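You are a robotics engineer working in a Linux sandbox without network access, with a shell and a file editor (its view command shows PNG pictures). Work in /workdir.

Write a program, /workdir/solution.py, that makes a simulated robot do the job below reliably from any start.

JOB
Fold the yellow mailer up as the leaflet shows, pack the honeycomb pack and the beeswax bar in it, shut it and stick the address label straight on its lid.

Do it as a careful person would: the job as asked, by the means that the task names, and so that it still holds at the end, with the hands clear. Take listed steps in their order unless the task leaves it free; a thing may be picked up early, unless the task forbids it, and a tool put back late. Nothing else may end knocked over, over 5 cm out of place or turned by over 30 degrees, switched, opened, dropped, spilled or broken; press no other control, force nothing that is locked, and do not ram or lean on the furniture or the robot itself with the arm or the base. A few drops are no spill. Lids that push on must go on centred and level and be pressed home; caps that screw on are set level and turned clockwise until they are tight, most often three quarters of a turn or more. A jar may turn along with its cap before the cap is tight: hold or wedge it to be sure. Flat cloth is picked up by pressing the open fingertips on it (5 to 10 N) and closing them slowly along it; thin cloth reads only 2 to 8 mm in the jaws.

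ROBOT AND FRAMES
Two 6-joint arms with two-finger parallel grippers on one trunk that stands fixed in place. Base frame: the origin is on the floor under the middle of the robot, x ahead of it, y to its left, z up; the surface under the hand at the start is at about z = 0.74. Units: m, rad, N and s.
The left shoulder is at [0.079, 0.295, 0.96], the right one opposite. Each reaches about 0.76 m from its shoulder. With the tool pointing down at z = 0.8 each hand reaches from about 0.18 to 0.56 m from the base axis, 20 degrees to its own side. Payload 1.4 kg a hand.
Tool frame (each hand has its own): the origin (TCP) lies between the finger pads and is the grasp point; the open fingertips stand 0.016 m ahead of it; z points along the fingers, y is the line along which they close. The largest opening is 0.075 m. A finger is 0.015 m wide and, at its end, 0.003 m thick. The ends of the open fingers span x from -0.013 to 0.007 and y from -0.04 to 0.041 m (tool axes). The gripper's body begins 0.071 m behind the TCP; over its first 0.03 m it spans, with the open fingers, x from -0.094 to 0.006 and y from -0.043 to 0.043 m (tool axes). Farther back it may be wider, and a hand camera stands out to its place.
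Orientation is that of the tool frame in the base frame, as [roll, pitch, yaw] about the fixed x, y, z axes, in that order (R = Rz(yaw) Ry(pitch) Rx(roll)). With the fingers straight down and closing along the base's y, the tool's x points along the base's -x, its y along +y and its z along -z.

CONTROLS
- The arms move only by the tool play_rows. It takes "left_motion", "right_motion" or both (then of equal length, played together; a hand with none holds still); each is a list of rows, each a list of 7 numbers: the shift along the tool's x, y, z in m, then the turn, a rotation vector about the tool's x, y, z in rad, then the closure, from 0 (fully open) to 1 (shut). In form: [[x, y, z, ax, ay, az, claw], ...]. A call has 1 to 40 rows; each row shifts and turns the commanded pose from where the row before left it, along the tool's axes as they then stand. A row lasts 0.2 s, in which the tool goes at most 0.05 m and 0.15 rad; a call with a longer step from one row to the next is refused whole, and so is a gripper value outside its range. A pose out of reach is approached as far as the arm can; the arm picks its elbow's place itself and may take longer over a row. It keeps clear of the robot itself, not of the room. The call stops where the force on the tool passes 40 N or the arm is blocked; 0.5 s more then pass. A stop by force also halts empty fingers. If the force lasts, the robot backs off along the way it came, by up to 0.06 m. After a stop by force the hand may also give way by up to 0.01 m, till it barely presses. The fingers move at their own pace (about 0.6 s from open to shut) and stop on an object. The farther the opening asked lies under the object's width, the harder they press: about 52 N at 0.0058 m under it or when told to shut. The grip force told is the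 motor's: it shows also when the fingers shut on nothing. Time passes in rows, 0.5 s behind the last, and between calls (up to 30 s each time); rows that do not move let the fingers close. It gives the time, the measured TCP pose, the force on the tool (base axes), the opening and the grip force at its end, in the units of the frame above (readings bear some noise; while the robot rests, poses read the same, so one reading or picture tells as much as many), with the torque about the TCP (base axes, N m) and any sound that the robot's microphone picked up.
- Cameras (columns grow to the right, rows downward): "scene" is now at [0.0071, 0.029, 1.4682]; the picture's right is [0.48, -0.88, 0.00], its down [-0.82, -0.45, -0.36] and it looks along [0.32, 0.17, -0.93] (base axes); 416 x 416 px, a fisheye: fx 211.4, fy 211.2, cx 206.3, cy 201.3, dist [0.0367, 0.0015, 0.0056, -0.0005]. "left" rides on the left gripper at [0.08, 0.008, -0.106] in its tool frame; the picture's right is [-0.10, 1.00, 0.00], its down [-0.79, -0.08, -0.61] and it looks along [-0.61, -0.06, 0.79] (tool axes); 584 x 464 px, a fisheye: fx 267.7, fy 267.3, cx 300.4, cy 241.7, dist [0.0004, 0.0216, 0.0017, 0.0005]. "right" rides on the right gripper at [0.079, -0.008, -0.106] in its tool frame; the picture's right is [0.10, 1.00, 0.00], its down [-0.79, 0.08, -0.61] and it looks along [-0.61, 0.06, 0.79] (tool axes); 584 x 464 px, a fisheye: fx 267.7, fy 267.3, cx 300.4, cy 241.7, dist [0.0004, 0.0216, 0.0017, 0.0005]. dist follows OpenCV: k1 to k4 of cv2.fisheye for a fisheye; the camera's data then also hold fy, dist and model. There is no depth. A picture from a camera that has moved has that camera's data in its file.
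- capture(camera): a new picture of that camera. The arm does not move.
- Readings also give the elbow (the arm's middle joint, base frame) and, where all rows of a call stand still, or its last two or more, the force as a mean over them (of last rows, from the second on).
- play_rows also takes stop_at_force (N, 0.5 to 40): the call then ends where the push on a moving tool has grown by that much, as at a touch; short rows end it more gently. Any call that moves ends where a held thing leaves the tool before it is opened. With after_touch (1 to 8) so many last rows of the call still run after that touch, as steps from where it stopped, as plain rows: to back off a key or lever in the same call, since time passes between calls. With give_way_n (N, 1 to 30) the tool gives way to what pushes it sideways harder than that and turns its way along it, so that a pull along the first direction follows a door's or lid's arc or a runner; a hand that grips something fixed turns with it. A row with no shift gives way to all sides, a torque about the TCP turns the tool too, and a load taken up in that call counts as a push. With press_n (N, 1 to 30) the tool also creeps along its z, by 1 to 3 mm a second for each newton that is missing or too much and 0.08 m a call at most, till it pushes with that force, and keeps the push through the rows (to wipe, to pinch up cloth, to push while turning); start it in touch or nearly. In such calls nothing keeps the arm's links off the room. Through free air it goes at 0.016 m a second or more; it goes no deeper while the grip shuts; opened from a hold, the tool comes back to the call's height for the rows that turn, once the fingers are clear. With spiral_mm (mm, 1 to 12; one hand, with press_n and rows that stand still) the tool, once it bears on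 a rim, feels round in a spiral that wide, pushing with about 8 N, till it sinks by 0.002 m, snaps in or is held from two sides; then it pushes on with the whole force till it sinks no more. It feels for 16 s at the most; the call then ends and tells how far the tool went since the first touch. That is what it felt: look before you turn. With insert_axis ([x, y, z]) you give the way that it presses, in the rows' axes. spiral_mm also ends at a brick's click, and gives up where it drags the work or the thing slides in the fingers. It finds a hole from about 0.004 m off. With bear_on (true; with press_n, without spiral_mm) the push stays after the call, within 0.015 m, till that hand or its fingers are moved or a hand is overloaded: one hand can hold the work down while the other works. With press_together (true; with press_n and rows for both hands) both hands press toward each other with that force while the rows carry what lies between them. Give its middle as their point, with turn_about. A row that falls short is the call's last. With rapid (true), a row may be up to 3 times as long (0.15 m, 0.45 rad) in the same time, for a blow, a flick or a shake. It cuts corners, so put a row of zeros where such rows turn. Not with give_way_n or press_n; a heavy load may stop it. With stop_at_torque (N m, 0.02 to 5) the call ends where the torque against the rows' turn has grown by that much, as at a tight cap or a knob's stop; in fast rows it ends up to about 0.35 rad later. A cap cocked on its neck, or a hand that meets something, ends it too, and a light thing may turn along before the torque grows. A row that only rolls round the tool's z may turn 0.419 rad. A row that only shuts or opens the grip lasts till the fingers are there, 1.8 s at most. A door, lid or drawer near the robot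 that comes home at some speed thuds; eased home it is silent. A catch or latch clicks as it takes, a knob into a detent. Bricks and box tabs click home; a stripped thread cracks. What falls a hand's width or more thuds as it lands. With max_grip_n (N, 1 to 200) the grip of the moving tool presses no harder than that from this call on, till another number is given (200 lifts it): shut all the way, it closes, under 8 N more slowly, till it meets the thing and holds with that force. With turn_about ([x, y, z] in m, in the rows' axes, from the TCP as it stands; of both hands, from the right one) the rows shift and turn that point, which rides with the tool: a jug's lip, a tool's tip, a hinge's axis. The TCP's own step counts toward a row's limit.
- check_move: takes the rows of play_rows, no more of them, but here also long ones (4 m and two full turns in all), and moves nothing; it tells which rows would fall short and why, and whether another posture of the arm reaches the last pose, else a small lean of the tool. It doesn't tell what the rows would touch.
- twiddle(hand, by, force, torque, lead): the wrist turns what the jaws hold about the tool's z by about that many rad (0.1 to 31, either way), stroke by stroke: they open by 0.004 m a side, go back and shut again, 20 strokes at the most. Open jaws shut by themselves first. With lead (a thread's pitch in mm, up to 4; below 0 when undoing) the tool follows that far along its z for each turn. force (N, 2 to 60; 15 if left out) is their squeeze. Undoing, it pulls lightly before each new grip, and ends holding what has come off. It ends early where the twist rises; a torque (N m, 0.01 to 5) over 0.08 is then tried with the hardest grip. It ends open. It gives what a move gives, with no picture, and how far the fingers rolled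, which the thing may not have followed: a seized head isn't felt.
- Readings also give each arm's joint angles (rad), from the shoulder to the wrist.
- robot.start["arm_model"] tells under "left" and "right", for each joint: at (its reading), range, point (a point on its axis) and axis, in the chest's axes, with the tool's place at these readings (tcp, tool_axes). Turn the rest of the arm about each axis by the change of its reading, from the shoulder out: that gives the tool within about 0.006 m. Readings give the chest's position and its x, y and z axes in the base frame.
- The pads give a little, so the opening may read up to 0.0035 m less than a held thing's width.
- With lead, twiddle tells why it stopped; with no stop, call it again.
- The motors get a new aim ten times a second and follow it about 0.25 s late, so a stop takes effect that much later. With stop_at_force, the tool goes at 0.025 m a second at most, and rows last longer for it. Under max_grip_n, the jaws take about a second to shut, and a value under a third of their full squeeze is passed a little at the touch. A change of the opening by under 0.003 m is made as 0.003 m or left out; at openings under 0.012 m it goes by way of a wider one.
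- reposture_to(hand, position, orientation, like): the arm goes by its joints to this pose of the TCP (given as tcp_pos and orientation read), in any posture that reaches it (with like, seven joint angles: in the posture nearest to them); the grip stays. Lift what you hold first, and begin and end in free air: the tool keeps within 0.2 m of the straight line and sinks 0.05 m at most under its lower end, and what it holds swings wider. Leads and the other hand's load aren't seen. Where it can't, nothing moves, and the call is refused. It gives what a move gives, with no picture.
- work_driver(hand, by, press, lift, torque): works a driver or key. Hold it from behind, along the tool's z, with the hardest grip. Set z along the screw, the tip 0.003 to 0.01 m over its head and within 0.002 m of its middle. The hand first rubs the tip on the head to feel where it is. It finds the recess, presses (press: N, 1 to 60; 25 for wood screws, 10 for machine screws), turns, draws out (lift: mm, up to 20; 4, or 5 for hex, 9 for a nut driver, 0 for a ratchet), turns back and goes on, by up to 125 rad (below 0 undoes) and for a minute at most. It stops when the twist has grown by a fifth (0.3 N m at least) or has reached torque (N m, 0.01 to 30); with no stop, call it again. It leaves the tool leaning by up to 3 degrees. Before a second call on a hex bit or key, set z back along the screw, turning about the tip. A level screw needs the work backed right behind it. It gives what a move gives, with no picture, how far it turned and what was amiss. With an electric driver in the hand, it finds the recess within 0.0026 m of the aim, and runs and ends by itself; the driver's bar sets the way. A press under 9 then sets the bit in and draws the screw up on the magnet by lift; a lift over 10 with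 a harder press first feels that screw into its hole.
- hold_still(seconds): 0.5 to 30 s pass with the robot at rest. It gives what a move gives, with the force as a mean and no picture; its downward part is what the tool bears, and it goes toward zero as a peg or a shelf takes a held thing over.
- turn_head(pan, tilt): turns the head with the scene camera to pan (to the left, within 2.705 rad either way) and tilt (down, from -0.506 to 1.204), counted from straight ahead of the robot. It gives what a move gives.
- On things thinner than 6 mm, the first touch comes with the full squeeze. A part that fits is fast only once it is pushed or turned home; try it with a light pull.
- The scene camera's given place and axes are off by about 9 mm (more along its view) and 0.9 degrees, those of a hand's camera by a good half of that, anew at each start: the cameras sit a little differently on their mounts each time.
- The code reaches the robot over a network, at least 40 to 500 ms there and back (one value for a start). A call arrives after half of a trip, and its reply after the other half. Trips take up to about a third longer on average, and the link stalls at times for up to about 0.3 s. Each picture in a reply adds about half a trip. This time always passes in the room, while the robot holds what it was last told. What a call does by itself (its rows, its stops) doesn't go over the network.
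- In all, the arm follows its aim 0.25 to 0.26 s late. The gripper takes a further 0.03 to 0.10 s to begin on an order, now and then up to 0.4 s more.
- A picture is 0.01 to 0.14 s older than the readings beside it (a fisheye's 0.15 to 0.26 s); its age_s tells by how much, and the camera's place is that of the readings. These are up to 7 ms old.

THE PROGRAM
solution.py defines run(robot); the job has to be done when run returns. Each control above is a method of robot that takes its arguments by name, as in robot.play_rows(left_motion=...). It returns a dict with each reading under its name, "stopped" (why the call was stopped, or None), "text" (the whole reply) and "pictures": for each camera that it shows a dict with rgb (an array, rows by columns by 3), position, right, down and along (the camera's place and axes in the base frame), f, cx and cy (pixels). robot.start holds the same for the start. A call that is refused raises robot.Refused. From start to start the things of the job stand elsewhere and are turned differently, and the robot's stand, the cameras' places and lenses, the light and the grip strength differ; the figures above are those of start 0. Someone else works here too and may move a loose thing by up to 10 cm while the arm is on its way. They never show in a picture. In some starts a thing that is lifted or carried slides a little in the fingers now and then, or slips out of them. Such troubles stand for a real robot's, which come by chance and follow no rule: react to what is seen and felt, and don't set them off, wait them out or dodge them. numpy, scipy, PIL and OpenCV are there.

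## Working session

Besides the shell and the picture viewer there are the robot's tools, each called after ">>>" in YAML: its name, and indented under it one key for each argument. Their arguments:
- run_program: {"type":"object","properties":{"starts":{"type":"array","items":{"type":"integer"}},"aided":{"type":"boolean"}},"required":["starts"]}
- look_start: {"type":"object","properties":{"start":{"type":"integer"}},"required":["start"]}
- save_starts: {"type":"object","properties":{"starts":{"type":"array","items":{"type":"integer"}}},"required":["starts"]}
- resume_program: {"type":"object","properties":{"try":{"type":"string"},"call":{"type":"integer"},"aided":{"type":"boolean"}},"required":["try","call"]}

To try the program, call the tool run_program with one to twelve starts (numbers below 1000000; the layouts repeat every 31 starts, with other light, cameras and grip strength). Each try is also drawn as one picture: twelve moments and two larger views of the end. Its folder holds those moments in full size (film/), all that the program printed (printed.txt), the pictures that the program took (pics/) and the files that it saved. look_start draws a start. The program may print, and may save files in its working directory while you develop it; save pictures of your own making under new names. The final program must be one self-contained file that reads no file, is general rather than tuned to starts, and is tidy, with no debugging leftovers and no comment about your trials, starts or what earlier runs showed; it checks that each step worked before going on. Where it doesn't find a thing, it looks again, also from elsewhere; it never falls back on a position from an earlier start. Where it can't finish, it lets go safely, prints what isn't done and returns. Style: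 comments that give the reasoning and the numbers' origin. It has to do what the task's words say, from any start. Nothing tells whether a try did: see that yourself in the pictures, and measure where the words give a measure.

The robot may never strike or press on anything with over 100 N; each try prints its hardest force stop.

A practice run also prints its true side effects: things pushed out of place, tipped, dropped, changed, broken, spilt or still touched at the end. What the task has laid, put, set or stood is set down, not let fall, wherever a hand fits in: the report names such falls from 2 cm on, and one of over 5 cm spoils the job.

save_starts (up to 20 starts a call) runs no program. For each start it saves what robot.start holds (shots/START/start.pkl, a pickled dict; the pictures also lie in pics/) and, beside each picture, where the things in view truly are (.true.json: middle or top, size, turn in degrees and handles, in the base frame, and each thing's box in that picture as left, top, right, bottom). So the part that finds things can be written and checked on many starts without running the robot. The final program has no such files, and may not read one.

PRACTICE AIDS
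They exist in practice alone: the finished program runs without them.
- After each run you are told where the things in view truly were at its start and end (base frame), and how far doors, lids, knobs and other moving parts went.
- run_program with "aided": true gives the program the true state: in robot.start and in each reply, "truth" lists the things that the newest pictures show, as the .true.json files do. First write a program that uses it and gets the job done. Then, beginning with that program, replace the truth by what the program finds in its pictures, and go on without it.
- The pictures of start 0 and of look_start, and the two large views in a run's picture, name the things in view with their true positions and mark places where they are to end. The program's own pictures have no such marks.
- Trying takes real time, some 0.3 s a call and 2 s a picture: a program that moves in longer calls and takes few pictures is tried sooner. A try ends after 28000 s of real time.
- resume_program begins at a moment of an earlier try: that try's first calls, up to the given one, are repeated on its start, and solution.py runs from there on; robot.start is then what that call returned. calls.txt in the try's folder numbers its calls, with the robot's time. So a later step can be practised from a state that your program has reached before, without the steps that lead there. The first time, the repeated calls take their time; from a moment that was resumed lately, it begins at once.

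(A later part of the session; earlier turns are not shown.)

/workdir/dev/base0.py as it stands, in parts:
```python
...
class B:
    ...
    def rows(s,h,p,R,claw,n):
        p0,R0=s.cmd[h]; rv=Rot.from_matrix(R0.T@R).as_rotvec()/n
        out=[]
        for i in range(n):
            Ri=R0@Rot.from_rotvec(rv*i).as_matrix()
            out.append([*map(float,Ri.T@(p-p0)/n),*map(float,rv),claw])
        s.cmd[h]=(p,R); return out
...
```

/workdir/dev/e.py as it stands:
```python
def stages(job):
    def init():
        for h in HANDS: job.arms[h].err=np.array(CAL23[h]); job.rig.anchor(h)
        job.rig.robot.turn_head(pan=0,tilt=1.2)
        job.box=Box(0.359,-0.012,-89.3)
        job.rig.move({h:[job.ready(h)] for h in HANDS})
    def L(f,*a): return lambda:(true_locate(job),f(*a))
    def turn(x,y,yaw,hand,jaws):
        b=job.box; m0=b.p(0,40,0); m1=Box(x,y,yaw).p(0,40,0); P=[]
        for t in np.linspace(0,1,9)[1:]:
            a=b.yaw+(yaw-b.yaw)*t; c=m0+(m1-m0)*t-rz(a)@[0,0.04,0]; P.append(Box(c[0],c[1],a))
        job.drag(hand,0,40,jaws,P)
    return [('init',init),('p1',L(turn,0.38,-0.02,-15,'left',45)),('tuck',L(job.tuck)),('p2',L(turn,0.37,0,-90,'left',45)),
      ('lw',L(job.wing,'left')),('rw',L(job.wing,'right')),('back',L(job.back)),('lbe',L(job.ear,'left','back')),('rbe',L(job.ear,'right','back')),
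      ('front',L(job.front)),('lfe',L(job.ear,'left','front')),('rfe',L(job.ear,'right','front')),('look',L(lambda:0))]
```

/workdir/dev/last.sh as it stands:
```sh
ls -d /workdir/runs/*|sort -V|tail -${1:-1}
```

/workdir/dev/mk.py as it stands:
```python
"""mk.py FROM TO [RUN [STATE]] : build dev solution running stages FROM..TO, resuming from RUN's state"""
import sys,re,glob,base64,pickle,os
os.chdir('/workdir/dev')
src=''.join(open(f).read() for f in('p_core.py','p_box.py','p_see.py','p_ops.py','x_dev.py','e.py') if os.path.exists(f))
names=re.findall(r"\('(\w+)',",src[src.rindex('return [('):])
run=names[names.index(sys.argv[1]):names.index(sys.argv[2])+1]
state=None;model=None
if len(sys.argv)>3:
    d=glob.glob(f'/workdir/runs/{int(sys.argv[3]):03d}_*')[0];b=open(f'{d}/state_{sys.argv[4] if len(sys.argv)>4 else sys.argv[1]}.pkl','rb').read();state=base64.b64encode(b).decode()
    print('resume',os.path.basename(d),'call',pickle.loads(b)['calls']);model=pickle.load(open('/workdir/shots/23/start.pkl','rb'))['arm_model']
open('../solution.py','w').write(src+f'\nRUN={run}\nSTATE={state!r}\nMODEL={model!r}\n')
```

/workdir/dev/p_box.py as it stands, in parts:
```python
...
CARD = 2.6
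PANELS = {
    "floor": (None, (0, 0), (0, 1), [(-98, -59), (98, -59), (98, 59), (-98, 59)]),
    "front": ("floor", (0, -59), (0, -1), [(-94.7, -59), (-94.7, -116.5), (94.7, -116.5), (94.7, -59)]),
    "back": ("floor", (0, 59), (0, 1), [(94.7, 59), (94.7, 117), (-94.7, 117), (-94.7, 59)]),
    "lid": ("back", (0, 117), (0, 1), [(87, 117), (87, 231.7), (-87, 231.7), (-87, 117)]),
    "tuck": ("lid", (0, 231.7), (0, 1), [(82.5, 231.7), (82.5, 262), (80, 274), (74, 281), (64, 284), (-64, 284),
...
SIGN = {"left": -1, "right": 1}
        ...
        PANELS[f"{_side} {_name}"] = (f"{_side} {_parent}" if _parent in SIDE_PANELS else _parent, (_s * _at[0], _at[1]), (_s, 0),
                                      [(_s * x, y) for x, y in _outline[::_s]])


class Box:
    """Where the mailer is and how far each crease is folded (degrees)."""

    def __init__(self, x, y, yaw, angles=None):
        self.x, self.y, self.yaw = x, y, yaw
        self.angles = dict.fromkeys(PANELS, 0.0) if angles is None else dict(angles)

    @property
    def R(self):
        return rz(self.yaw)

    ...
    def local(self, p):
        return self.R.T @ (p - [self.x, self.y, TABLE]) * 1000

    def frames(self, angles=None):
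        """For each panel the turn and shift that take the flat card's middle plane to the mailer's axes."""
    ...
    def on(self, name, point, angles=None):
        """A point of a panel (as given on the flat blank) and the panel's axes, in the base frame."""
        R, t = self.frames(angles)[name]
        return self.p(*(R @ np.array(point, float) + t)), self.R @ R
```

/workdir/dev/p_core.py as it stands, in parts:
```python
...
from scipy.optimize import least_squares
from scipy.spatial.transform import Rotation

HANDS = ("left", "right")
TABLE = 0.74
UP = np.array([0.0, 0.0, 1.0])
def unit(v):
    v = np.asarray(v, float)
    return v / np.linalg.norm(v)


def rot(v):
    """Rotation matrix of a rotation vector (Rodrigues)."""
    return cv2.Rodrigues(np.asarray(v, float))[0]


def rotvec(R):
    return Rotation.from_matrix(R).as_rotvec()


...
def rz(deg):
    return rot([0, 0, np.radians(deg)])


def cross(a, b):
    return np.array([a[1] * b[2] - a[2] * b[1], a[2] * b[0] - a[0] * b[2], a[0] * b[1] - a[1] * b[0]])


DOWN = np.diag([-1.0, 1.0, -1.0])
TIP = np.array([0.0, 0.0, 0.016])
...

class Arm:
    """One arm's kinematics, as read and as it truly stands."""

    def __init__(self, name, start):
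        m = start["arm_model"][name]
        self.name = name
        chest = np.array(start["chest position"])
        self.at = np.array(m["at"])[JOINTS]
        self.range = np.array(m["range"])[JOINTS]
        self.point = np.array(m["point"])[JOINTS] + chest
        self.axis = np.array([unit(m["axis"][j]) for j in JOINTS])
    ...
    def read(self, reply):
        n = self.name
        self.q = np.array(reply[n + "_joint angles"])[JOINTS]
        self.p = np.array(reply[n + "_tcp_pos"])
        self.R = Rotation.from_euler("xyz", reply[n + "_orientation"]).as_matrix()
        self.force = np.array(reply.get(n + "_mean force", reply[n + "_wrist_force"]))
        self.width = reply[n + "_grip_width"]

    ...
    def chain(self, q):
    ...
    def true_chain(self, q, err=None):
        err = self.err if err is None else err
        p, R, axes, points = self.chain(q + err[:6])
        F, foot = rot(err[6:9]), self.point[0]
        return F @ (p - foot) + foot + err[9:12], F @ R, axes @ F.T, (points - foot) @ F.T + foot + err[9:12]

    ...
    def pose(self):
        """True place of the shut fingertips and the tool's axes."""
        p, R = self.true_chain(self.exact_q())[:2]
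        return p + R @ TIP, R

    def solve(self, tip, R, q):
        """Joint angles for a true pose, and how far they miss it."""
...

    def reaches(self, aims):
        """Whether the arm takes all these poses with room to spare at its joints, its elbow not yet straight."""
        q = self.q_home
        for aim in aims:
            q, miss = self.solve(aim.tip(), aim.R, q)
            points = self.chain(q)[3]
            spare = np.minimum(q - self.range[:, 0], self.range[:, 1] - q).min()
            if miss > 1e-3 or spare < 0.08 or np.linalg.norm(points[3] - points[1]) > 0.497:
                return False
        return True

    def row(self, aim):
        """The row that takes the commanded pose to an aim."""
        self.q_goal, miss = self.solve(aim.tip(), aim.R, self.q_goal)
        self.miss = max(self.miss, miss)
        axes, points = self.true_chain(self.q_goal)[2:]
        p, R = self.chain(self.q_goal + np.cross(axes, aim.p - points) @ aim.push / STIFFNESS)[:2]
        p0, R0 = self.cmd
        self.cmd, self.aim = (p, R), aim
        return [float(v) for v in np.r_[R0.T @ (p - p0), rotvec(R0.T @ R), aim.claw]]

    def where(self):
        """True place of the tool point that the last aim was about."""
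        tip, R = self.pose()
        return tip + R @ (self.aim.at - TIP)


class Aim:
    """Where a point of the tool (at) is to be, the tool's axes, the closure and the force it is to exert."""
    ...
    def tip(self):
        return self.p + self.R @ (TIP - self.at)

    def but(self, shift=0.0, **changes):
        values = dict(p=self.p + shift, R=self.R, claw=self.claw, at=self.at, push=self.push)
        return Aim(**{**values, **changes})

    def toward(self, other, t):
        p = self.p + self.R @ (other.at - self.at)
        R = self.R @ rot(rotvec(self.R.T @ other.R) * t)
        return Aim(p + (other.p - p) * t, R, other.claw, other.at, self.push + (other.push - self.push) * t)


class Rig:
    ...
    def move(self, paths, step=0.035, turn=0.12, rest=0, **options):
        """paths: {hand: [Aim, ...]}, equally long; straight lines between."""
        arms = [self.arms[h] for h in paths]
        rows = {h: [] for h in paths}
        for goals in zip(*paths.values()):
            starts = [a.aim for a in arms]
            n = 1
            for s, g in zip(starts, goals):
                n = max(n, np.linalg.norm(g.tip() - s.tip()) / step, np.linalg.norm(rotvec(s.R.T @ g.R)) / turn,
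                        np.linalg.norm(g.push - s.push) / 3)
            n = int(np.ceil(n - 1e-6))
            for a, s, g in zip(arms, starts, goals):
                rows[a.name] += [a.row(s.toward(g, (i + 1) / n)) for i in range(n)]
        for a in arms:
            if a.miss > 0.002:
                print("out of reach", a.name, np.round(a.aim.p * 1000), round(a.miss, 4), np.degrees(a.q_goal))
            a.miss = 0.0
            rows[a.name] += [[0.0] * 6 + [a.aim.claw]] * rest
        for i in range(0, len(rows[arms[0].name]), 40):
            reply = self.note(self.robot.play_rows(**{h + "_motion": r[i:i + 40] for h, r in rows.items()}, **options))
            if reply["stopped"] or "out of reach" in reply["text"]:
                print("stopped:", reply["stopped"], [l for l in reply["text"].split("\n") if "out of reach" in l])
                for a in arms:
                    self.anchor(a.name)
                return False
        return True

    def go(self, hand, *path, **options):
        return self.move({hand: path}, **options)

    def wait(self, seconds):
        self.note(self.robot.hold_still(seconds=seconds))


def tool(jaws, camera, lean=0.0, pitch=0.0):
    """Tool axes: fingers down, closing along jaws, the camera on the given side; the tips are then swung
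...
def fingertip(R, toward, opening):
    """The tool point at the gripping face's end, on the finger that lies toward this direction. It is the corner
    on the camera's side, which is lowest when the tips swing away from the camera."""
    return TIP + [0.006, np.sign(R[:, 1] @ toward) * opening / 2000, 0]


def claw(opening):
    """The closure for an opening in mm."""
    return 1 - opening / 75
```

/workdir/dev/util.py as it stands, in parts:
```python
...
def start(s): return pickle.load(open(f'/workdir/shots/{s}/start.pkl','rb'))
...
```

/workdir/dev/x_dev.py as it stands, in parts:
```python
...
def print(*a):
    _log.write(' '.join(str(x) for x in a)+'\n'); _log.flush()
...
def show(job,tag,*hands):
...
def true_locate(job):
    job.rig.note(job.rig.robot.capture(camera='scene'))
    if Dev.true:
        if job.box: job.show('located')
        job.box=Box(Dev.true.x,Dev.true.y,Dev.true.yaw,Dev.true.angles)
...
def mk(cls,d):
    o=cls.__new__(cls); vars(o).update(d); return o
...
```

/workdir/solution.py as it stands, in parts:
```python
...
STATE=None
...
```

View /workdir/v.png

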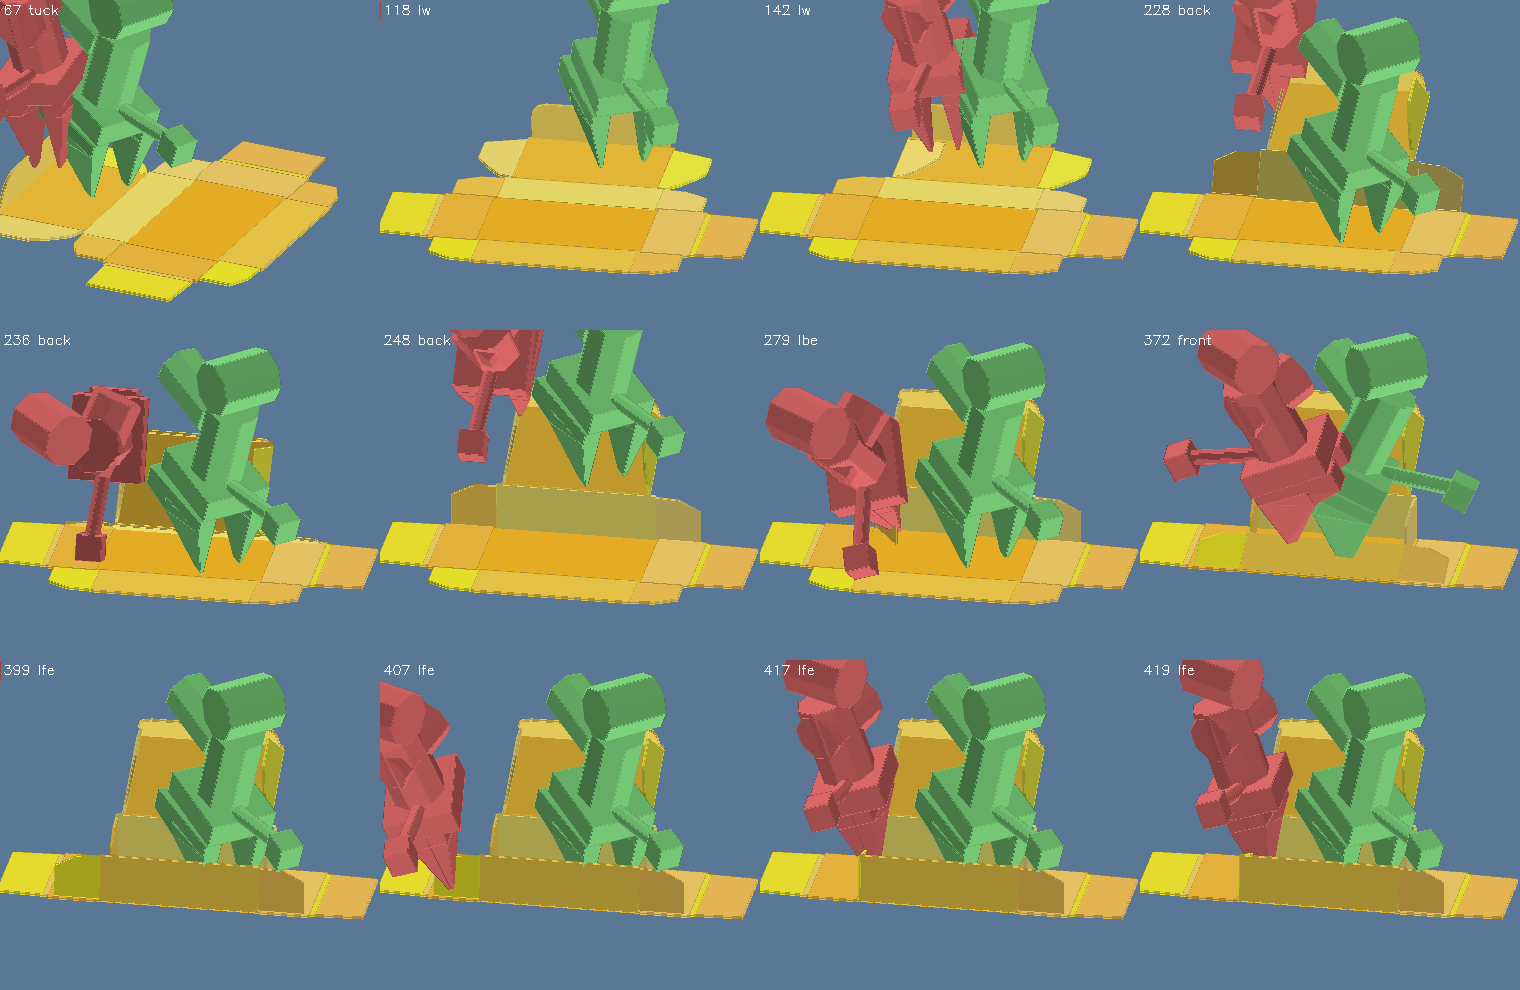

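```bash
cd /workdir/dev; python3 - <<'EOF'
s=open('p_core.py').read()
s=s.replace("from scipy.spatial.transform","from scipy.spatial import ConvexHull, cKDTree\nfrom scipy.spatial.transform")
s=s.replace('''

class Arm:''','''

def skin(corners, spacing):
    """Points all over the convex hull of some corners, about spacing apart."""
    corners, points = np.array(corners, float), []
    for a, b, c in corners[ConvexHull(corners).simplices]:
        n = int(max(np.linalg.norm(b - a), np.linalg.norm(c - a), np.linalg.norm(c - b)) / spacing) + 1
        points += [a + (b - a) * i / n + (c - a) * j / n for i in range(n + 1) for j in range(n + 1 - i)]
    points = np.array(points)
    return points[np.unique(np.round(points / spacing), axis=0, return_index=True)[1]]


def block(xs, ys, zs):
    return np.array([[x, y, z] for x in xs for y in ys for z in zs], float)


def tube(a, b, radius, rings):
    u = unit(cross(b - a, [0.3, 0.5, 0.8]))
    v = cross(unit(b - a), u)
    turn = np.arange(10)[:, None] * np.pi / 5
    return (np.linspace(a, b, rings)[:, None] + radius * (np.cos(turn) * u + np.sin(turn) * v)).reshape(-1, 3)


# The hand's shape in tool axes. A finger is a triangular blade: straight on the camera's side, sloping by 45 degrees on
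# the other, 3 mm thick at its end. Behind it come the gripper's body, its motor and the camera on a stalk.
BLADE = np.r_[skin(np.r_[block((6, -6), (0, 3), (16,)), block((6,), (0, 22), (-55,)), block((-60,), (0, 24), (-35, -55))], 6),
              skin(np.r_[block((6,), (0, 22), (-55, -71)), block((-60,), (0, 24), (-35,)), block((-100,), (0, 28), (-45, -71))], 10)] / 1000
PALM = np.r_[skin(block((-94, 6), (-43, 43), (-101, -71)), 12), tube(np.array([-44, 0, -101]), np.array([-44, 0, -200]), 33, 7),
             tube(np.array([-10, 0, -100]), np.array([80, 0, -122]), 12, 8), skin(block((68, 98), (-22, 22), (-136, -104)), 10)] / 1000


class Arm:''')
a=s.index("    def reaches"); b=s.index("    def row(self")
s=s[:a]+'''    def posture(self, aim):
        """The joint angles for an aim; None unless there is room to spare at the joints and the elbow is not yet straight."""
        # the fourth joint lies about 0.25 m behind the fingertips, which rules most poses out at once
        if np.linalg.norm(aim.tip() + aim.R @ [-0.044, 0, -0.256] - self.point[1]) > 0.55:
            return None
        q, miss = self.solve(aim.tip(), aim.R, self.q_home)
        points = self.chain(q)[3]
        spare = np.minimum(q - self.range[:, 0], self.range[:, 1] - q).min()
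        return q if miss < 1e-3 and spare > 0.08 and np.linalg.norm(points[3] - points[1]) < 0.497 else None

    def reaches(self, aims):
        return all(self.posture(aim) is not None for aim in aims)

    def shape(self, aim, q=None):
        """Points on the hand, the wrist and the forearm."""
        q = self.solve(aim.tip(), aim.R, self.q_home)[0] if q is None else q
        p, R, axes, at = self.true_chain(q)
        finger = BLADE + [0, 0.0375 * (1 - aim.claw), 0]
        return np.r_[np.r_[finger, finger * [1, -1, 1], PALM] @ R.T + p, tube(at[3] - 0.038 * axes[3], at[3] + 0.038 * axes[3], 0.033, 5),
                     tube(at[4] - 0.07 * axes[4], at[4] + 0.02 * axes[4], 0.03, 6), tube(at[3], at[2] + 0.04 * UP, 0.03, 14)]

'''+s[b:]
open('p_core.py','w').write(s)

s=open('p_box.py').read()
s=s.replace('''

class Box:''','''FACES = {name: skin([(x, y, z) for x, y in panel[3] for z in (-0.1, 0.1)], 5) for name, panel in PANELS.items()}


class Box:''').replace("[::_s]])\nFACES","[::_s]])\nFACES")
s+='''
    def standing(self, angles=None):
        """Points on all the card that stands clear of the table."""
        points = np.vstack([FACES[name] @ R.T + t for name, (R, t) in self.frames(angles).items()])
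        return points[points[:, 2] > 12] @ self.R.T / 1000 + self.p(0, 0, 0)
'''
open('p_box.py','w').write(s)
EOF
cat > p_ops.py <<'EOF'


OTHER = {"left": "right", "right": "left"}
SETTLE = 7.0
X, Y = np.array([1.0, 0, 0]), np.array([0, 1.0, 0])
PLATFORM = skin(block((0.1, 0.14), (-0.4, 0.4), (0.85, 0.9)), 0.015)


def gap(points, tree):
    return min(tree.query(points, distance_upper_bound=0.04)[0].min(), 0.04)


class Job:
    def __init__(self, robot):
        self.rig = Rig(robot)
        self.arms = self.rig.arms
        self.box = None
        self.tag = ""
        self.things = np.zeros((0, 3))

    def ready(self, hand):
        return Aim([0.33, -SIGN[hand] * 0.3, TABLE + 0.16], DOWN, 0)

    def park(self, *hands):
        """Back out of the work, up to where nothing stands, then aside."""
        for hand in hands or HANDS:
            aim = self.arms[hand].aim.but(push=np.zeros(3))
            out = aim.but(-aim.R[:, 2] * 0.015 + UP * 0.03)
            self.rig.go(hand, aim, out, out.but(UP * max(0, TABLE + 0.11 - out.p[2])), self.ready(hand).but(claw=aim.claw), step=0.045, turn=0.14)

    def pitched(self, hand, make, least):
        """The least pitch from least on at which the arm reaches all the aims that make(pitch) gives."""
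        for pitch in range(least, 51, 3):
            if self.arms[hand].reaches(make(pitch)):
                return pitch
        print("no pitch reaches", hand, self.tag)
        return least

    def hold(self, hand, spots, work, folds, force=18):
        """Pin the card to the table at one of some spots, leaning so as to leave room for the other hand's aims (work)
        and for the card on its way (folds)."""
        arm, other = self.arms[hand], self.arms[OTHER[hand]]
        hard = cKDTree(np.vstack([other.shape(aim) for aim in work] + [PLATFORM, self.things]))
        card = cKDTree(np.vstack([self.box.standing(angles) for angles in [None] + folds] + [PLATFORM]))
        poses = []
        for i, spot in enumerate(spots):
            for yaw in range(-120, 121, 20):
                for pitch in (0, 15, 30, 42):
                    for lean in (0, -15, 15, -30, 30, -42, 42):
                        R = tool(rz(yaw) @ Y, rz(yaw) @ -X, lean, pitch)
                        tilt = np.degrees(np.arccos(-R[2, 2]))
                        if tilt < 51:
                            poses.append((tilt + 8 * i, Aim(self.box.p(*spot, CARD), R, 1, TIP + [0.006, -0.003 * np.sign(R[2, 1]), 0])))
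        best = (-1, None)
        for _, aim in sorted(poses, key=lambda pose: pose[0]):
            q = arm.posture(aim)
            if q is None:
                continue
            points = arm.shape(aim, q)
            room = gap(points, hard) / 0.025
            if room > best[0]:
                high = np.linalg.norm(points - aim.p, axis=1) > 0.06
                room = min(room, gap(points, card) / 0.011, (points[high, 2].min() - TABLE) / 0.02)
                if room > best[0]:
                    best = (room, aim)
            if best[0] >= 1:
                break
        aim = best[1]
        print("hold", round(best[0], 2), self.box.local(aim.p), aim.R[:, 2], aim.R[:, 0])
        self.rig.go(hand, aim.but(UP * 0.11), aim.but(UP * 0.01))
        self.rig.go(hand, aim, aim.but(push=-UP * force), step=0.01, rest=1)
        self.show("hold", hand)

    def touch(self, hand, force=4.0):
        arm = self.arms[hand]
        for _ in range(12):
            if arm.force[2] >= force:
                break
            self.rig.go(hand, arm.aim.but(-UP * np.clip((force - arm.force[2]) / 3000, 0.0005, 0.001)), rest=1)

    def catch(self, hand, inward, push=4.0):
        arm = self.arms[hand]
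        for _ in range(12):
            up, along = arm.force[2], -arm.force @ inward
            if along > push and up < 0.6 * along:
                break
            self.rig.go(hand, arm.aim.but(inward * (0.0025 if along < push else 0) + UP * np.clip((up - 1.5) / 4, -0.5, 1.2) / 1000), rest=1)

    def lift_edge(self, hand, start, inward):
        """Set the finger on the table just outside a panel's edge and slide it against that edge."""
        self.rig.go(hand, start.but(UP * 0.11), start.but(UP * 0.012))
        self.rig.go(hand, start, step=0.006, rest=1)
        self.touch(hand)
        self.show("touch", hand)
        self.catch(hand, inward)
        self.show("catch", hand)

    def fold_flat(self, hand, name, station, length, angle, camera, pitch, spots):
        box, arm = self.box, self.arms[hand]
        _, at, out, _ = PANELS[name]
        hinge = box.p(*(np.array(at) * np.abs(out) + station * np.abs(out[::-1])), CARD / 2)
        out, camera, near, push = box.R @ [*out, 0], box.R @ camera, length - 12, 7.0

        def arc(angle, radius, push=0.0, tilt=None):
            R = tool(-out, camera, 10, pitch if tilt is None else tilt)
            c, s = np.cos(np.radians(angle)), np.sin(np.radians(angle))
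            along, normal = out * c + UP * s, out * s - UP * c
            return Aim(hinge + (along * radius + normal * (CARD / 2 if angle > 45 else 0.3)) / 1000, R, claw(30), fingertip(R, out, 30), -along * push)

        marks = [(0, length + 4), (45, length), (90, near), (130, near), (angle, near)]
        pitch = self.pitched(hand, lambda t: [arc(*mark, tilt=t) for mark in marks], pitch)
        self.hold(OTHER[hand], spots, [arc(*mark) for mark in marks], [{name: a} for a in np.linspace(0, angle, 16)])
        self.lift_edge(hand, arc(0, length + 4), -out)
        self.rig.go(hand, arm.aim.but(p=arm.where(), push=-out * push), *[arc(a, length - 1, push) for a in range(5, 41, 5)], step=0.01)
        self.show("raised", hand)
        box.angles[name] = angle
        self.rig.go(hand, arc(50, length - 4, 3), arc(60, length - 8), *[arc(a, near) for a in np.linspace(70, angle, 8)], step=0.012)
        self.show("folded", hand)
        self.rig.wait(SETTLE)
        box.angles[name] = 0.6 * angle
        self.rig.go(hand, *[arc(a, near + 2) for a in np.linspace(angle - 10, 0.6 * angle - 25, 5)], step=0.02)
        self.show("free", hand)
        self.rig.go(hand, arm.aim.but(UP * 0.04))
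        self.park(hand, OTHER[hand])

    def drag(self, hand, x, y, jaws, poses, force=10):
        aims = [Aim(b.p(x, y, CARD), b.R @ rz(jaws) @ DOWN, 0, push=-UP * force) for b in [self.box] + poses]
        first = aims[0].but(push=np.zeros(3))
        self.rig.go(hand, first.but(UP * 0.11), first.but(UP * 0.01))
        self.rig.go(hand, first, aims[0], step=0.01)
        self.show("press", hand)
        self.rig.go(hand, *aims[1:], step=0.015, turn=0.08, rest=1)
        self.box.x, self.box.y, self.box.yaw = poses[-1].x, poses[-1].y, poses[-1].yaw
        self.show("dragged", hand)
        self.park(hand)

    def tuck(self):
        self.fold_flat("left", "tuck", -20, 52.3, 172, -X, 10, [(0, 128), (30, 128), (60, 128)])

    def wing(self, side):
        s = SIGN[side]
        self.fold_flat(side, side + " wing", 182, 48.5, 172, -Y, 15, [(-s * 40, 165), (-s * 60, 165), (-s * 55, 135)])

    def front(self):
        self.fold_flat("left", "front", -40, 57.5, 155, -X, 25, [(20, 15), (45, 15), (65, 10)])

    def back(self):
        box = self.box
        grip = tool(X, -Y, 0, 20)
        zigzag = lambda back: {"back": back, "lid": -back * 2 / 3}

        def aim(back, opening, lift=0.0):
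            p, R = box.on("lid", (-87, 182, 15 + lift), zigzag(back))
            return Aim(p, R @ grip, claw(opening))

        self.hold("right", [(20, -25), (50, -25), (50, -40)], [aim(b, 40) for b in range(0, 151, 30)], [zigzag(b) for b in range(0, 151, 10)])
        self.rig.go("left", aim(0, 40, 100), aim(0, 40))
        self.rig.go("left", aim(0, 0), max_grip_n=20)
        self.show("pinched", "left")
        for back in range(30, 151, 30):
            box.angles.update(zigzag(back))
            self.rig.go("left", aim(back - 20, 0), aim(back - 10, 0), aim(back, 0), step=0.012)
            self.show("z", "left")
        self.rig.wait(SETTLE)
        box.angles.update(zigzag(90))
        self.rig.go("left", *[aim(b, 0) for b in (135, 120, 105, 90)], step=0.015)
        self.rig.go("left", aim(90, 40), max_grip_n=200)
        self.show("free", "left")
        self.rig.go("left", self.arms["left"].aim.but(-self.arms["left"].aim.R[:, 2] * 0.04))
        self.park("left", "right")

    def ear(self, side, wall):
        box, s, w, name = self.box, SIGN[side], 1 if wall == "back" else -1, f"{side} {wall} ear"

        def aim(angle, lift=0.0):
            t = np.clip((angle - 40) / 90, 0, 1)
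            R = tool(-s * X, -Y, 18, 10 + 38 * t) if w > 0 else tool(-Y, s * X, 20 * t, 18)
            a, radius = np.radians(angle), 38 + (6 * t if w < 0 else 0)
            return Aim(box.p(s * (94.7 + radius * np.cos(a)), w * (59 - radius * np.sin(a)), 30 - 12 * t + lift), box.R @ R, 1)

        last = 140 if w > 0 else 148
        self.hold(OTHER[side], [(-s * 40, -5), (-s * 62, -5), (-s * 62, 15), (-s * 62, -25)], [aim(a) for a in (-40, 40, 90, last)], [])
        self.rig.go(side, aim(-40, 90), aim(-40))
        for angle in np.linspace(20, last, 4):
            self.rig.go(side, *[aim(a) for a in (angle - 30, angle - 15, angle)], step=0.01)
            box.angles[name] = angle + 15
            self.show("ear", side)
        self.rig.wait(SETTLE)
        self.show("held", side)
        box.angles[name] = 93
        self.rig.go(side, *[aim(a) for a in range(120, 39, -20)], step=0.015)
        self.rig.go(side, aim(40, 40))
        self.park(side, OTHER[side])
EOF
python3 mk.py init look; time python3 dry.py 23; grep -E "^(hold|==)" /tmp/dry/log.txt
```

```text
init : 
p1 : 
tuck : l.tuck 0@63
p2 : 
lw : l.tuck 2@143, l.left wing 0@143
rw : hh 23@195, r.tuck 2@193, r.right wing 0@193
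back : l.left wing 0@230, l.lid 0@231, l.tuck 0@231
lbe : l.left back ear 0@283
rbe : r.right back ear 0@326
front : r.right wing 2@360, r.front 1@382, hh 1@389, l.front 0@390
lfe : r.front 5@415, r.right front ear 5@415, r.right back ear 7@415, l.left front ear 0@428, l.left back ear 6@441
rfe : l.left front ear 3@467, l.front 2@467, r.right front ear 0@480, r.right back ear 6@493, r.tuck 0@489, hh 11@490
time 341 calls 111
== init 0.0 0 0
== p1 2.0 4 0
== tuck 16.6 9 0
hold 1.16 [ -0.  128.    2.6] [ 0.3  0.4 -0.9] [-0.8  0.6  0. ]
== p2 50.20000000000001 22 1
== lw 64.60000000000001 27 1
hold 1.13 [ 60.  165.    2.6] [ 0.2  0.1 -1. ] [-0.5  0.9 -0. ]
== rw 99.00000000000003 40 2
hold 1.03 [-55.  135.    2.6] [ 0.6 -0.2 -0.7] [-0.7  0.3 -0.7]
== back 133.00000000000006 53 6
hold 1.2 [ 50.  -25.    2.6] [ 0.3  0.5 -0.8] [-0.  -0.9 -0.5]
== lbe 172.40000000000006 69 8
hold 1.18 [40.  -5.   2.6] [ 0.2  0.1 -1. ] [-0.9 -0.3 -0.3]
== rbe 204.40000000000006 82 9
hold 1.18 [-40.   -5.    2.6] [ 0.2 -0.1 -1. ] [-0.9  0.3 -0.3]
== front 236.40000000000006 95 9
hold 0.23 [45.  15.   2.6] [ 0.6  0.4 -0.7] [-0.8 -0.1 -0.6]
== lfe 272.0000000000001 108 15
hold 0.63 [40.  -5.   2.6] [ 0.5  0.6 -0.6] [-0.8  0.1 -0.6]
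== rfe 306.8000000000001 121 24
hold 0.4 [-40.   -5.    2.6] [ 0.6 -0.4 -0.7] [-0.8  0.1 -0.6]
== look 341.40000000000015 134 33
real	0m42.462s
user	0m42.339s
sys	0m0.262s
```

```bash
cd /workdir/dev; python3 mk.py init back
```

```text
(no output)
```

>>> run_program:
  starts: [23]
  aided: true

```text
start 23: the program crashed; ended at 5 s after 5 calls; force stops 0; side effects: none; picture: runs/019_start23/film.png
truly, at the start (base frame, m): yellow mailer middle [0.359, -0.012, 0.741], turned -89.0 degrees; honeycomb pack middle [0.346, 0.441, 0.753], turned -119.0 degrees; yellow mailer inside top [0.363, -0.011, 0.743], turned -89.0 degrees; beeswax bar middle [0.333, 0.31, 0.75], turned 158.0 degrees; address label middle [0.385, -0.329, 0.815], turned -125.0 degrees; yellow mailer right outer wall middle [0.36, -0.139, 0.741], turned to -0.0 degrees (shut 90.0, open 0.0); yellow mailer right front ear middle [0.274, -0.133, 0.741], turned to -0.0 degrees (shut 90.0, open 0.0); yellow mailer right wall top middle [0.361, -0.171, 0.741], turned to 0.0 degrees (shut 90.0, open 0.0); yellow mailer front wall middle [0.271, -0.012, 0.741], turned to 0.0 degrees (shut 90.0, open 0.0); yellow mailer right inner wall middle [0.361, -0.203, 0.741], turned to 0.0 degrees (shut 90.0, open 0.0); yellow mailer right back ear middle [0.447, -0.132, 0.741], turned to 0.0 degrees (shut 90.0, open 0.0); yellow mailer back wall middle [0.447, -0.011, 0.741], turned to -0.0 degrees (shut 90.0, open 0.0); yellow mailer left inner wall middle [0.357, 0.18, 0.741], turned to 0.0 degrees (shut 90.0, open 0.0); yellow mailer left front ear middle [0.271, 0.109, 0.741], turned to -0.0 degrees (shut 90.0, open 0.0); yellow mailer left outer wall middle [0.358, 0.116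, 0.741], turned to -0.0 degrees (shut 90.0, open 0.0); yellow mailer right lid wing middle [0.536, -0.118, 0.741], turned to 0.0 degrees (shut 90.0, open 0.0)
truly, at the end (base frame, m): yellow mailer middle [0.359, -0.012, 0.741], turned -89.0 degrees; honeycomb pack middle [0.346, 0.441, 0.753], turned -119.0 degrees; yellow mailer inside top [0.363, -0.011, 0.743], turned -89.0 degrees; beeswax bar middle [0.333, 0.31, 0.75], turned 158.0 degrees; address label middle [0.385, -0.329, 0.815], turned -125.0 degrees; label feeder middle [0.421, -0.353, 0.777], turned -125.0 degrees; yellow mailer right inner wall middle [0.361, -0.203, 0.741], turned to 0.0 degrees (shut 90.0, open 0.0); yellow mailer left inner wall middle [0.357, 0.18, 0.741], turned to 0.0 degrees (shut 90.0, open 0.0); yellow mailer right wall top middle [0.361, -0.171, 0.741], turned to 0.0 degrees (shut 90.0, open 0.0); yellow mailer left wall top middle [0.358, 0.148, 0.741], turned to 0.0 degrees (shut 90.0, open 0.0); yellow mailer right outer wall middle [0.36, -0.139, 0.741], turned to -0.0 degrees (shut 90.0, open 0.0); yellow mailer right front ear middle [0.274, -0.133, 0.741], turned to -0.0 degrees (shut 90.0, open 0.0); yellow mailer left outer wall middle [0.358, 0.116, 0.741], turned to -0.0 degrees (shut 90.0, open 0.0); yellow mailer left front ear middle [0.271, 0.109, 0.741], turned to -0.0 degrees (shut 90.0, open 0.0); yellow mailer right back ear middle [0.447, -0.132, 0.741], turned to 0.0 degrees (shut 90.0, open 0.0); yellow mailer left back ear middle [0.445, 0.11, 0.741], turned to 0.0 degrees (shut 90.0, open 0.0)
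truly, parts that move: yellow mailer right outer wall turns from 90 (shut) to 0 (open) degrees: -0 at the start, -0 to -0 on the way, -0 at the end; yellow mailer right front ear turns from 90 (shut) to 0 (open) degrees: -0 at the start, -0 to -0 on the way, -0 at the end; yellow mailer right wall top turns from 90 (shut) to 0 (open) degrees: 0 at the start, 0 to 0 on the way, 0 at the end; yellow mailer front wall turns from 90 (shut) to 0 (open) degrees: 0 at the start, 0 to 0 on the way, 0 at the end; yellow mailer right inner wall turns from 90 (shut) to 0 (open) degrees: 0 at the start, 0 to 0 on the way, 0 at the end; yellow mailer right back ear turns from 90 (shut) to 0 (open) degrees: 0 at the start, 0 to 0 on the way, 0 at the end; yellow mailer back wall turns from 90 (shut) to 0 (open) degrees: -0 at the start, -0 to -0 on the way, -0 at the end; yellow mailer left inner wall turns from 90 (shut) to 0 (open) degrees: 0 at the start, 0 to 0 on the way, 0 at the end
Traceback (most recent call last):
  File "solution.py", line 634, in run
    save_state(job,name); job.tag=name; print('==',name,job.rig.reply['time'],Dev.calls,round(time.time()-t0)); f()
                                                                                                                ~^^
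  File "solution.py", line 644, in <lambda>
    def L(f,*a): return lambda:(true_locate(job),f(*a))
                                ~~~~~~~~~~~^^^^^
  File "solution.py", line 611, in true_locate
    job.rig.note(job.rig.robot.capture(camera='scene'))
    ~~~~~~~~~~~~^^^^^^^^^^^^^^^^^^^^^^^^^^^^^^^^^^^^^^^
  File "solution.py", line 227, in note
    arm.read(reply)
    ~~~~~~~~^^^^^^^
  File "solution.py", line 103, in read
    self.q = np.array(reply[n + "_joint angles"])[JOINTS]
                      ~~~~~^^^^^^^^^^^^^^^^^^^^^
KeyError: 'left_joint angles'
```

```bash
cd /workdir; cat $(dev/last.sh)/log.txt | cut -c1-200 | head -70
```

```text
== init 0.0 0 0
== p1 5.1 4 2
```

```bash
cd /workdir/dev; sed -i "s/job.rig.note(job.rig.robot.capture(camera='scene'))/job.rig.robot.capture(camera='scene')/" x_dev.py; python3 mk.py init back
```

```text
(no output)
```

>>> run_program:
  starts: [23]
  aided: true

```text
start 23: the program crashed; ended at 32 s after 13 calls; force stops 0; side effects: hp mailer lid is still touched; picture: runs/020_start23/film.png
truly, at the start (base frame, m): yellow mailer middle [0.359, -0.012, 0.741], turned -89.0 degrees; honeycomb pack middle [0.346, 0.441, 0.753], turned -119.0 degrees; yellow mailer inside top [0.363, -0.011, 0.743], turned -89.0 degrees; beeswax bar middle [0.333, 0.31, 0.75], turned 158.0 degrees; address label middle [0.385, -0.329, 0.815], turned -125.0 degrees; yellow mailer right outer wall middle [0.36, -0.139, 0.741], turned to -0.0 degrees (shut 90.0, open 0.0); yellow mailer right front ear middle [0.274, -0.133, 0.741], turned to -0.0 degrees (shut 90.0, open 0.0); yellow mailer right wall top middle [0.361, -0.171, 0.741], turned to 0.0 degrees (shut 90.0, open 0.0); yellow mailer front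 wall middle [0.271, -0.012, 0.741], turned to 0.0 degrees (shut 90.0, open 0.0); yellow mailer right inner wall middle [0.361, -0.203, 0.741], turned to 0.0 degrees (shut 90.0, open 0.0); yellow mailer right back ear middle [0.447, -0.132, 0.741], turned to 0.0 degrees (shut 90.0, open 0.0); yellow mailer back wall middle [0.447, -0.011, 0.741], turned to -0.0 degrees (shut 90.0, open 0.0); yellow mailer left inner wall middle [0.357, 0.18, 0.741], turned to 0.0 degrees (shut 90.0, open 0.0); yellow mailer left front ear middle [0.271, 0.109, 0.741], turned to -0.0 degrees (shut 90.0, open 0.0); yellow mailer left outer wall middle [0.358, 0.116, 0.741], turned to -0.0 degrees (shut 90.0, open 0.0); yellow mailer right lid wing middle [0.536, -0.118, 0.741], turned to 0.0 degrees (shut 90.0, open 0.0)
truly, at the end (base frame, m): yellow mailer middle [0.331, 0.001, 0.742], turned -86.0 degrees; honeycomb pack middle [0.346, 0.441, 0.753], turned -119.0 degrees; yellow mailer inside top [0.335, 0.001, 0.743], turned -86.0 degrees; beeswax bar middle [0.333, 0.31, 0.75], turned 158.0 degrees; address label middle [0.385, -0.329, 0.815], turned -125.0 degrees; yellow mailer right back ear middle [0.425, -0.115, 0.742], turned to 0.4 degrees (shut 90.0, open 0.0); yellow mailer right lid wing middle [0.513, -0.096, 0.742], turned to 0.4 degrees (shut 90.0, open 0.0); yellow mailer back wall middle [0.419, 0.006, 0.741], turned to -0.0 degrees (shut 90.0, open 0.0); yellow mailer lid middle [0.505, 0.012, 0.741], turned to 0.1 degrees (shut 90.0, open 0.0); yellow mailer right outer wall middle [0.339, -0.126, 0.742], turned to 0.0 degrees (shut 90.0, open 0.0); yellow mailer right wall top middle [0.341, -0.159, 0.742], turned to -0.0 degrees (shut 90.0, open 0.0); yellow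 mailer tuck flap middle [0.588, 0.017, 0.742], turned to 0.0 degrees (shut 90.0, open 0.0); yellow mailer right inner wall middle [0.343, -0.19, 0.742], turned to 0.0 degrees (shut 90.0, open 0.0); yellow mailer left lid wing middle [0.5, 0.12, 0.742], turned to 0.1 degrees (shut 90.0, open 0.0); yellow mailer left back ear middle [0.41, 0.127, 0.742], turned to 0.2 degrees (shut 90.0, open 0.0); yellow mailer left inner wall middle [0.319, 0.192, 0.742], turned to -0.0 degrees (shut 90.0, open 0.0)
truly, parts that move: yellow mailer right outer wall turns from 90 (shut) to 0 (open) degrees: -0 at the start, -0 to 0.3 on the way, 0 at the end; yellow mailer right front ear turns from 90 (shut) to 0 (open) degrees: -0 at the start, -0 to -0 on the way, 0 at the end; yellow mailer right wall top turns from 90 (shut) to 0 (open) degrees: 0 at the start, 0 to 0 on the way, -0 at the end; yellow mailer front wall turns from 90 (shut) to 0 (open) degrees: 0 at the start, 0 to 0 on the way, -0 at the end; yellow mailer right inner wall turns from 90 (shut) to 0 (open) degrees: 0 at the start, 0 to 0 on the way, 0 at the end; yellow mailer right back ear turns from 90 (shut) to 0 (open) degrees: 0 at the start, 0 to 0.4 on the way, 0.4 at the end; yellow mailer back wall turns from 90 (shut) to 0 (open) degrees: -0 at the start, -0 to 0.1 on the way, -0 at the end; yellow mailer left inner wall turns from 90 (shut) to 0 (open) degrees: 0 at the start, 0 to 0 on the way, -0 at the end
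Traceback (most recent call last):
  File "solution.py", line 634, in run
    save_state(job,name); job.tag=name; print('==',name,job.rig.reply['time'],Dev.calls,round(time.time()-t0)); f()
                                                                                                                ~^^
  File "solution.py", line 644, in <lambda>
    def L(f,*a): return lambda:(true_locate(job),f(*a))
                                                 ~^^^^
  File "solution.py", line 498, in tuck
    self.fold_flat("left", "tuck", -20, 52.3, 172, -X, 10, [(0, 128), (30, 128), (60, 128)])
    ~~~~~~~~~~~~~~^^^^^^^^^^^^^^^^^^^^^^^^^^^^^^^^^^^^^^^^^^^^^^^^^^^^^^^^^^^^^^^^^^^^^^^^^^
  File "solution.py", line 473, in fold_flat
    self.lift_edge(hand, arc(0, length + 4), -out)
    ~~~~~~~~~~~~~~^^^^^^^^^^^^^^^^^^^^^^^^^^^^^^^^
  File "solution.py", line 451, in lift_edge
    self.rig.go(hand, start.but(UP * 0.11), start.but(UP * 0.012))
    ~~~~~~~~~~~^^^^^^^^^^^^^^^^^^^^^^^^^^^^^^^^^^^^^^^^^^^^^^^^^^^
  File "solution.py", line 270, in go
    return self.move({hand: path}, **options)
           ~~~~~~~~~^^^^^^^^^^^^^^^^^^^^^^^^^
  File "solution.py", line 261, in move
    reply = self.note(self.robot.play_rows(**{h + "_motion": r[i:i + 40] for h, r in rows.items()}, **options))
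                      ~~~~~~~~~~~~~~~~~~~~^^^^^^^^^^^^^^^^^^^^^^^^^^^^^^^^^^^^^^^^^^^^^^^^^^^^^^^^^^^^^^^^^^^^
  File "solution.py", line 590, in f
    o=getattr(s.r,n)(**k); Dev.calls+=1; read_truth(o)
Refused: row 9 steps farther than a row can; nothing moved
```

```bash
cd /workdir; cat $(dev/last.sh)/log.txt | cut -c1-200 | head -70
```

```text
== init 0.0 0 0
== p1 5.1 4 3
3 located
5 press l:[-0.6 39.3  1.9] lag[-0.6 -0.7 -0.7] F[-4.1 -4.3 10.1]
6 dragged l:[32.1 35.6  4. ] lag[32.1 -4.4  1.4] F[ 6.3 -1.4 15.2] M(-40,7,-72)
== tuck 19.9 9 16
7 located M(-53,8,-71)
no pitch reaches left tuck
hold 1.03 [ 60.  128.    2.6] [ 0.7  0.1 -0.7] [-0.3  0.9 -0.2]
9 hold r:[ 63.9 118.3  -5.6] lag[ 3.9 -9.7 -8.2] F[ 1.7 -1.2 21.9]
out of reach left [617.  39. 753.] 0.1014 [ 26.2  78.8  26.4  75.9  77.7 -58.6]
```

```bash
cd /workdir/dev; python3 - <<'EOF'
s=open('p_ops.py').read()
a=s.index("    def drag("); b=s.index("    def tuck(")
s=s[:a]+'''    def drag(self, poses, force=8.0):
        """Slide the blank through some poses. One hand's fingertips cannot turn it, so both hands press, far apart."""
        box = self.box
        poses = [Box(*pose, box.angles) for pose in [(box.x, box.y, box.yaw)] + poses]
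        spots = box.spots()
        tracks = np.array([spots @ b.R.T / 1000 + b.p(0, 0, 0) for b in poses])
        fit = tracks[..., 0].min(0) > self.edge + 0.025
        cost = {}
        for hand, arm in self.arms.items():
            reach = np.linalg.norm((tracks - arm.point[0])[..., :2], axis=2)
            cost[hand] = np.where(fit & (reach.min(0) > 0.27), np.maximum(reach.max(0) - 0.46, 0) ** 2 * 8, 9)
        apart = (tracks[:, :, None, 1] - tracks[:, None, :, 1]).min(0)
        score = np.minimum(apart, 0.2) - 0.1 * apart - cost["left"][:, None] - cost["right"]
        chosen = dict(zip(HANDS, np.unravel_index(np.argmax(score), score.shape)))
        paths = {}
        for hand in HANDS:
            track = tracks[:, chosen[hand]]
            make = lambda pitch: [Aim(p, tool(SIGN[hand] * Y, -X, 15, pitch), 1, TIP + [0.006, -0.003 * SIGN[hand], 0]) for p in track]
            paths[hand] = make(self.pitched(hand, make, 0))
        self.rig.move({h: [p[0].but(UP * 0.11), p[0].but(UP * 0.01)] for h, p in paths.items()})
        self.rig.move({h: [p[0], p[0].but(push=-UP * force)] for h, p in paths.items()}, step=0.01)
        self.show("press", *HANDS)
        # the table's friction is fed forward, or the soft arms would trail by a centimetre or two
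        pull = lambda a, b: b.but(push=(-UP + SLIDING * (b.p - a.p) / max(np.linalg.norm(b.p - a.p), 0.001)) * force)
        self.rig.move({h: [pull(a, b) for a, b in zip(p, p[1:])] for h, p in paths.items()}, step=0.012, rest=1)
        self.box = poses[-1]
        self.show("dragged", *HANDS)
        self.rig.move({h: [p[-1].but(push=-UP * force), p[-1], p[-1].but(UP * 0.03)] for h, p in paths.items()})

'''+s[b:]
s=s.replace("SETTLE = 7.0\n","SETTLE = 7.0\nSLIDING = 0.5\n").replace('''        self.tag = ""
''','''        self.tag = ""
        self.edge = 0.25
''')
s=s.replace('''        for hand in hands or HANDS:
            aim''','''        for hand in hands or HANDS:
            aim''')
open('p_ops.py','w').write(s)
s=open('p_box.py').read()
s+='''
    def spots(self):
        """Places (mailer's axes) where a fingertip can press: on card that lies flat, away from edges and from what stands."""
        frames = self.frames()
        flat = [np.array(panel[3], np.float32) for name, panel in PANELS.items() if frames[name][0][2, 2] > 0.99]
        spots = np.array([(x, y, CARD) for x in range(-210, 211, 15) for y in range(-105, 280, 15)
                          if any(cv2.pointPolygonTest(outline, (x, y), True) > 11 for outline in flat)])
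        standing = self.standing()
        if len(standing):
            tree = cKDTree((standing - self.p(0, 0, 0)) @ self.R[:, :2] * 1000)
            spots = spots[tree.query(spots[:, :2])[0] > 70]
        return spots
'''
open('p_box.py','w').write(s)
s=open('p_core.py').read()
s=s.replace('''                rows[a.name] += [a.row(s.toward(g, (i + 1) / n)) for i in range(n)]
''','''                rows[a.name] += [a.row(s.toward(g, (i + 1) / n)) for i in range(n)]
''')
s=s.replace('''        p0, R0 = self.cmd
        self.cmd, self.aim = (p, R), aim
        return [float(v) for v in np.r_[R0.T @ (p - p0), rotvec(R0.T @ R), aim.claw]]
''','''        p0, R0 = self.cmd
        shift, turn = R0.T @ (p - p0), rotvec(R0.T @ R)
        # a row that would be too long is cut to the limit; the next one makes up for it
        part = 1 / max(1, np.linalg.norm(shift) / 0.0495, np.linalg.norm(turn) / 0.149)
        self.cmd, self.aim = (p0 + R0 @ shift * part, R0 @ rot(turn * part)), aim
        return [float(v) for v in np.r_[shift * part, turn * part, aim.claw]]
''')
open('p_core.py','w').write(s)
s=open('e.py').read()
a=s.index("    def turn("); b=s.index("    return [(")
s=s[:a]+'''    def turn(x,y,yaw):
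        while True:
            b=job.box; m0=b.p(0,40,0); m1=Box(x,y,yaw).p(0,40,0); P=[]; n=np.ceil(abs(yaw-b.yaw)/50+1e-6)
            for t in np.linspace(0,1/n,7)[1:]:
                a=b.yaw+(yaw-b.yaw)*t; c=m0+(m1-m0)*t-rz(a)@[0,0.04,0]; P.append((c[0],c[1],a))
            job.drag(P); true_locate(job)
            if n==1: break
        job.rig.move({h:[job.arms[h].aim.but(UP*0.08),job.ready(h)] for h in HANDS})
'''+s[b:].replace(",'left',45","")
open('e.py','w').write(s)
EOF
python3 mk.py init back; python3 dry.py 23; grep -E "^(hold|==)" /tmp/dry/log.txt|head -0
```

```text
init : 
p1 : 
tuck : l.tuck 0@71
p2 : 
lw : l.tuck 2@161, l.left wing 0@161
rw : hh 23@213, r.tuck 2@211, r.right wing 0@211
back : l.left wing 0@248, l.lid 0@249, l.tuck 0@249
time 187 calls 66
```

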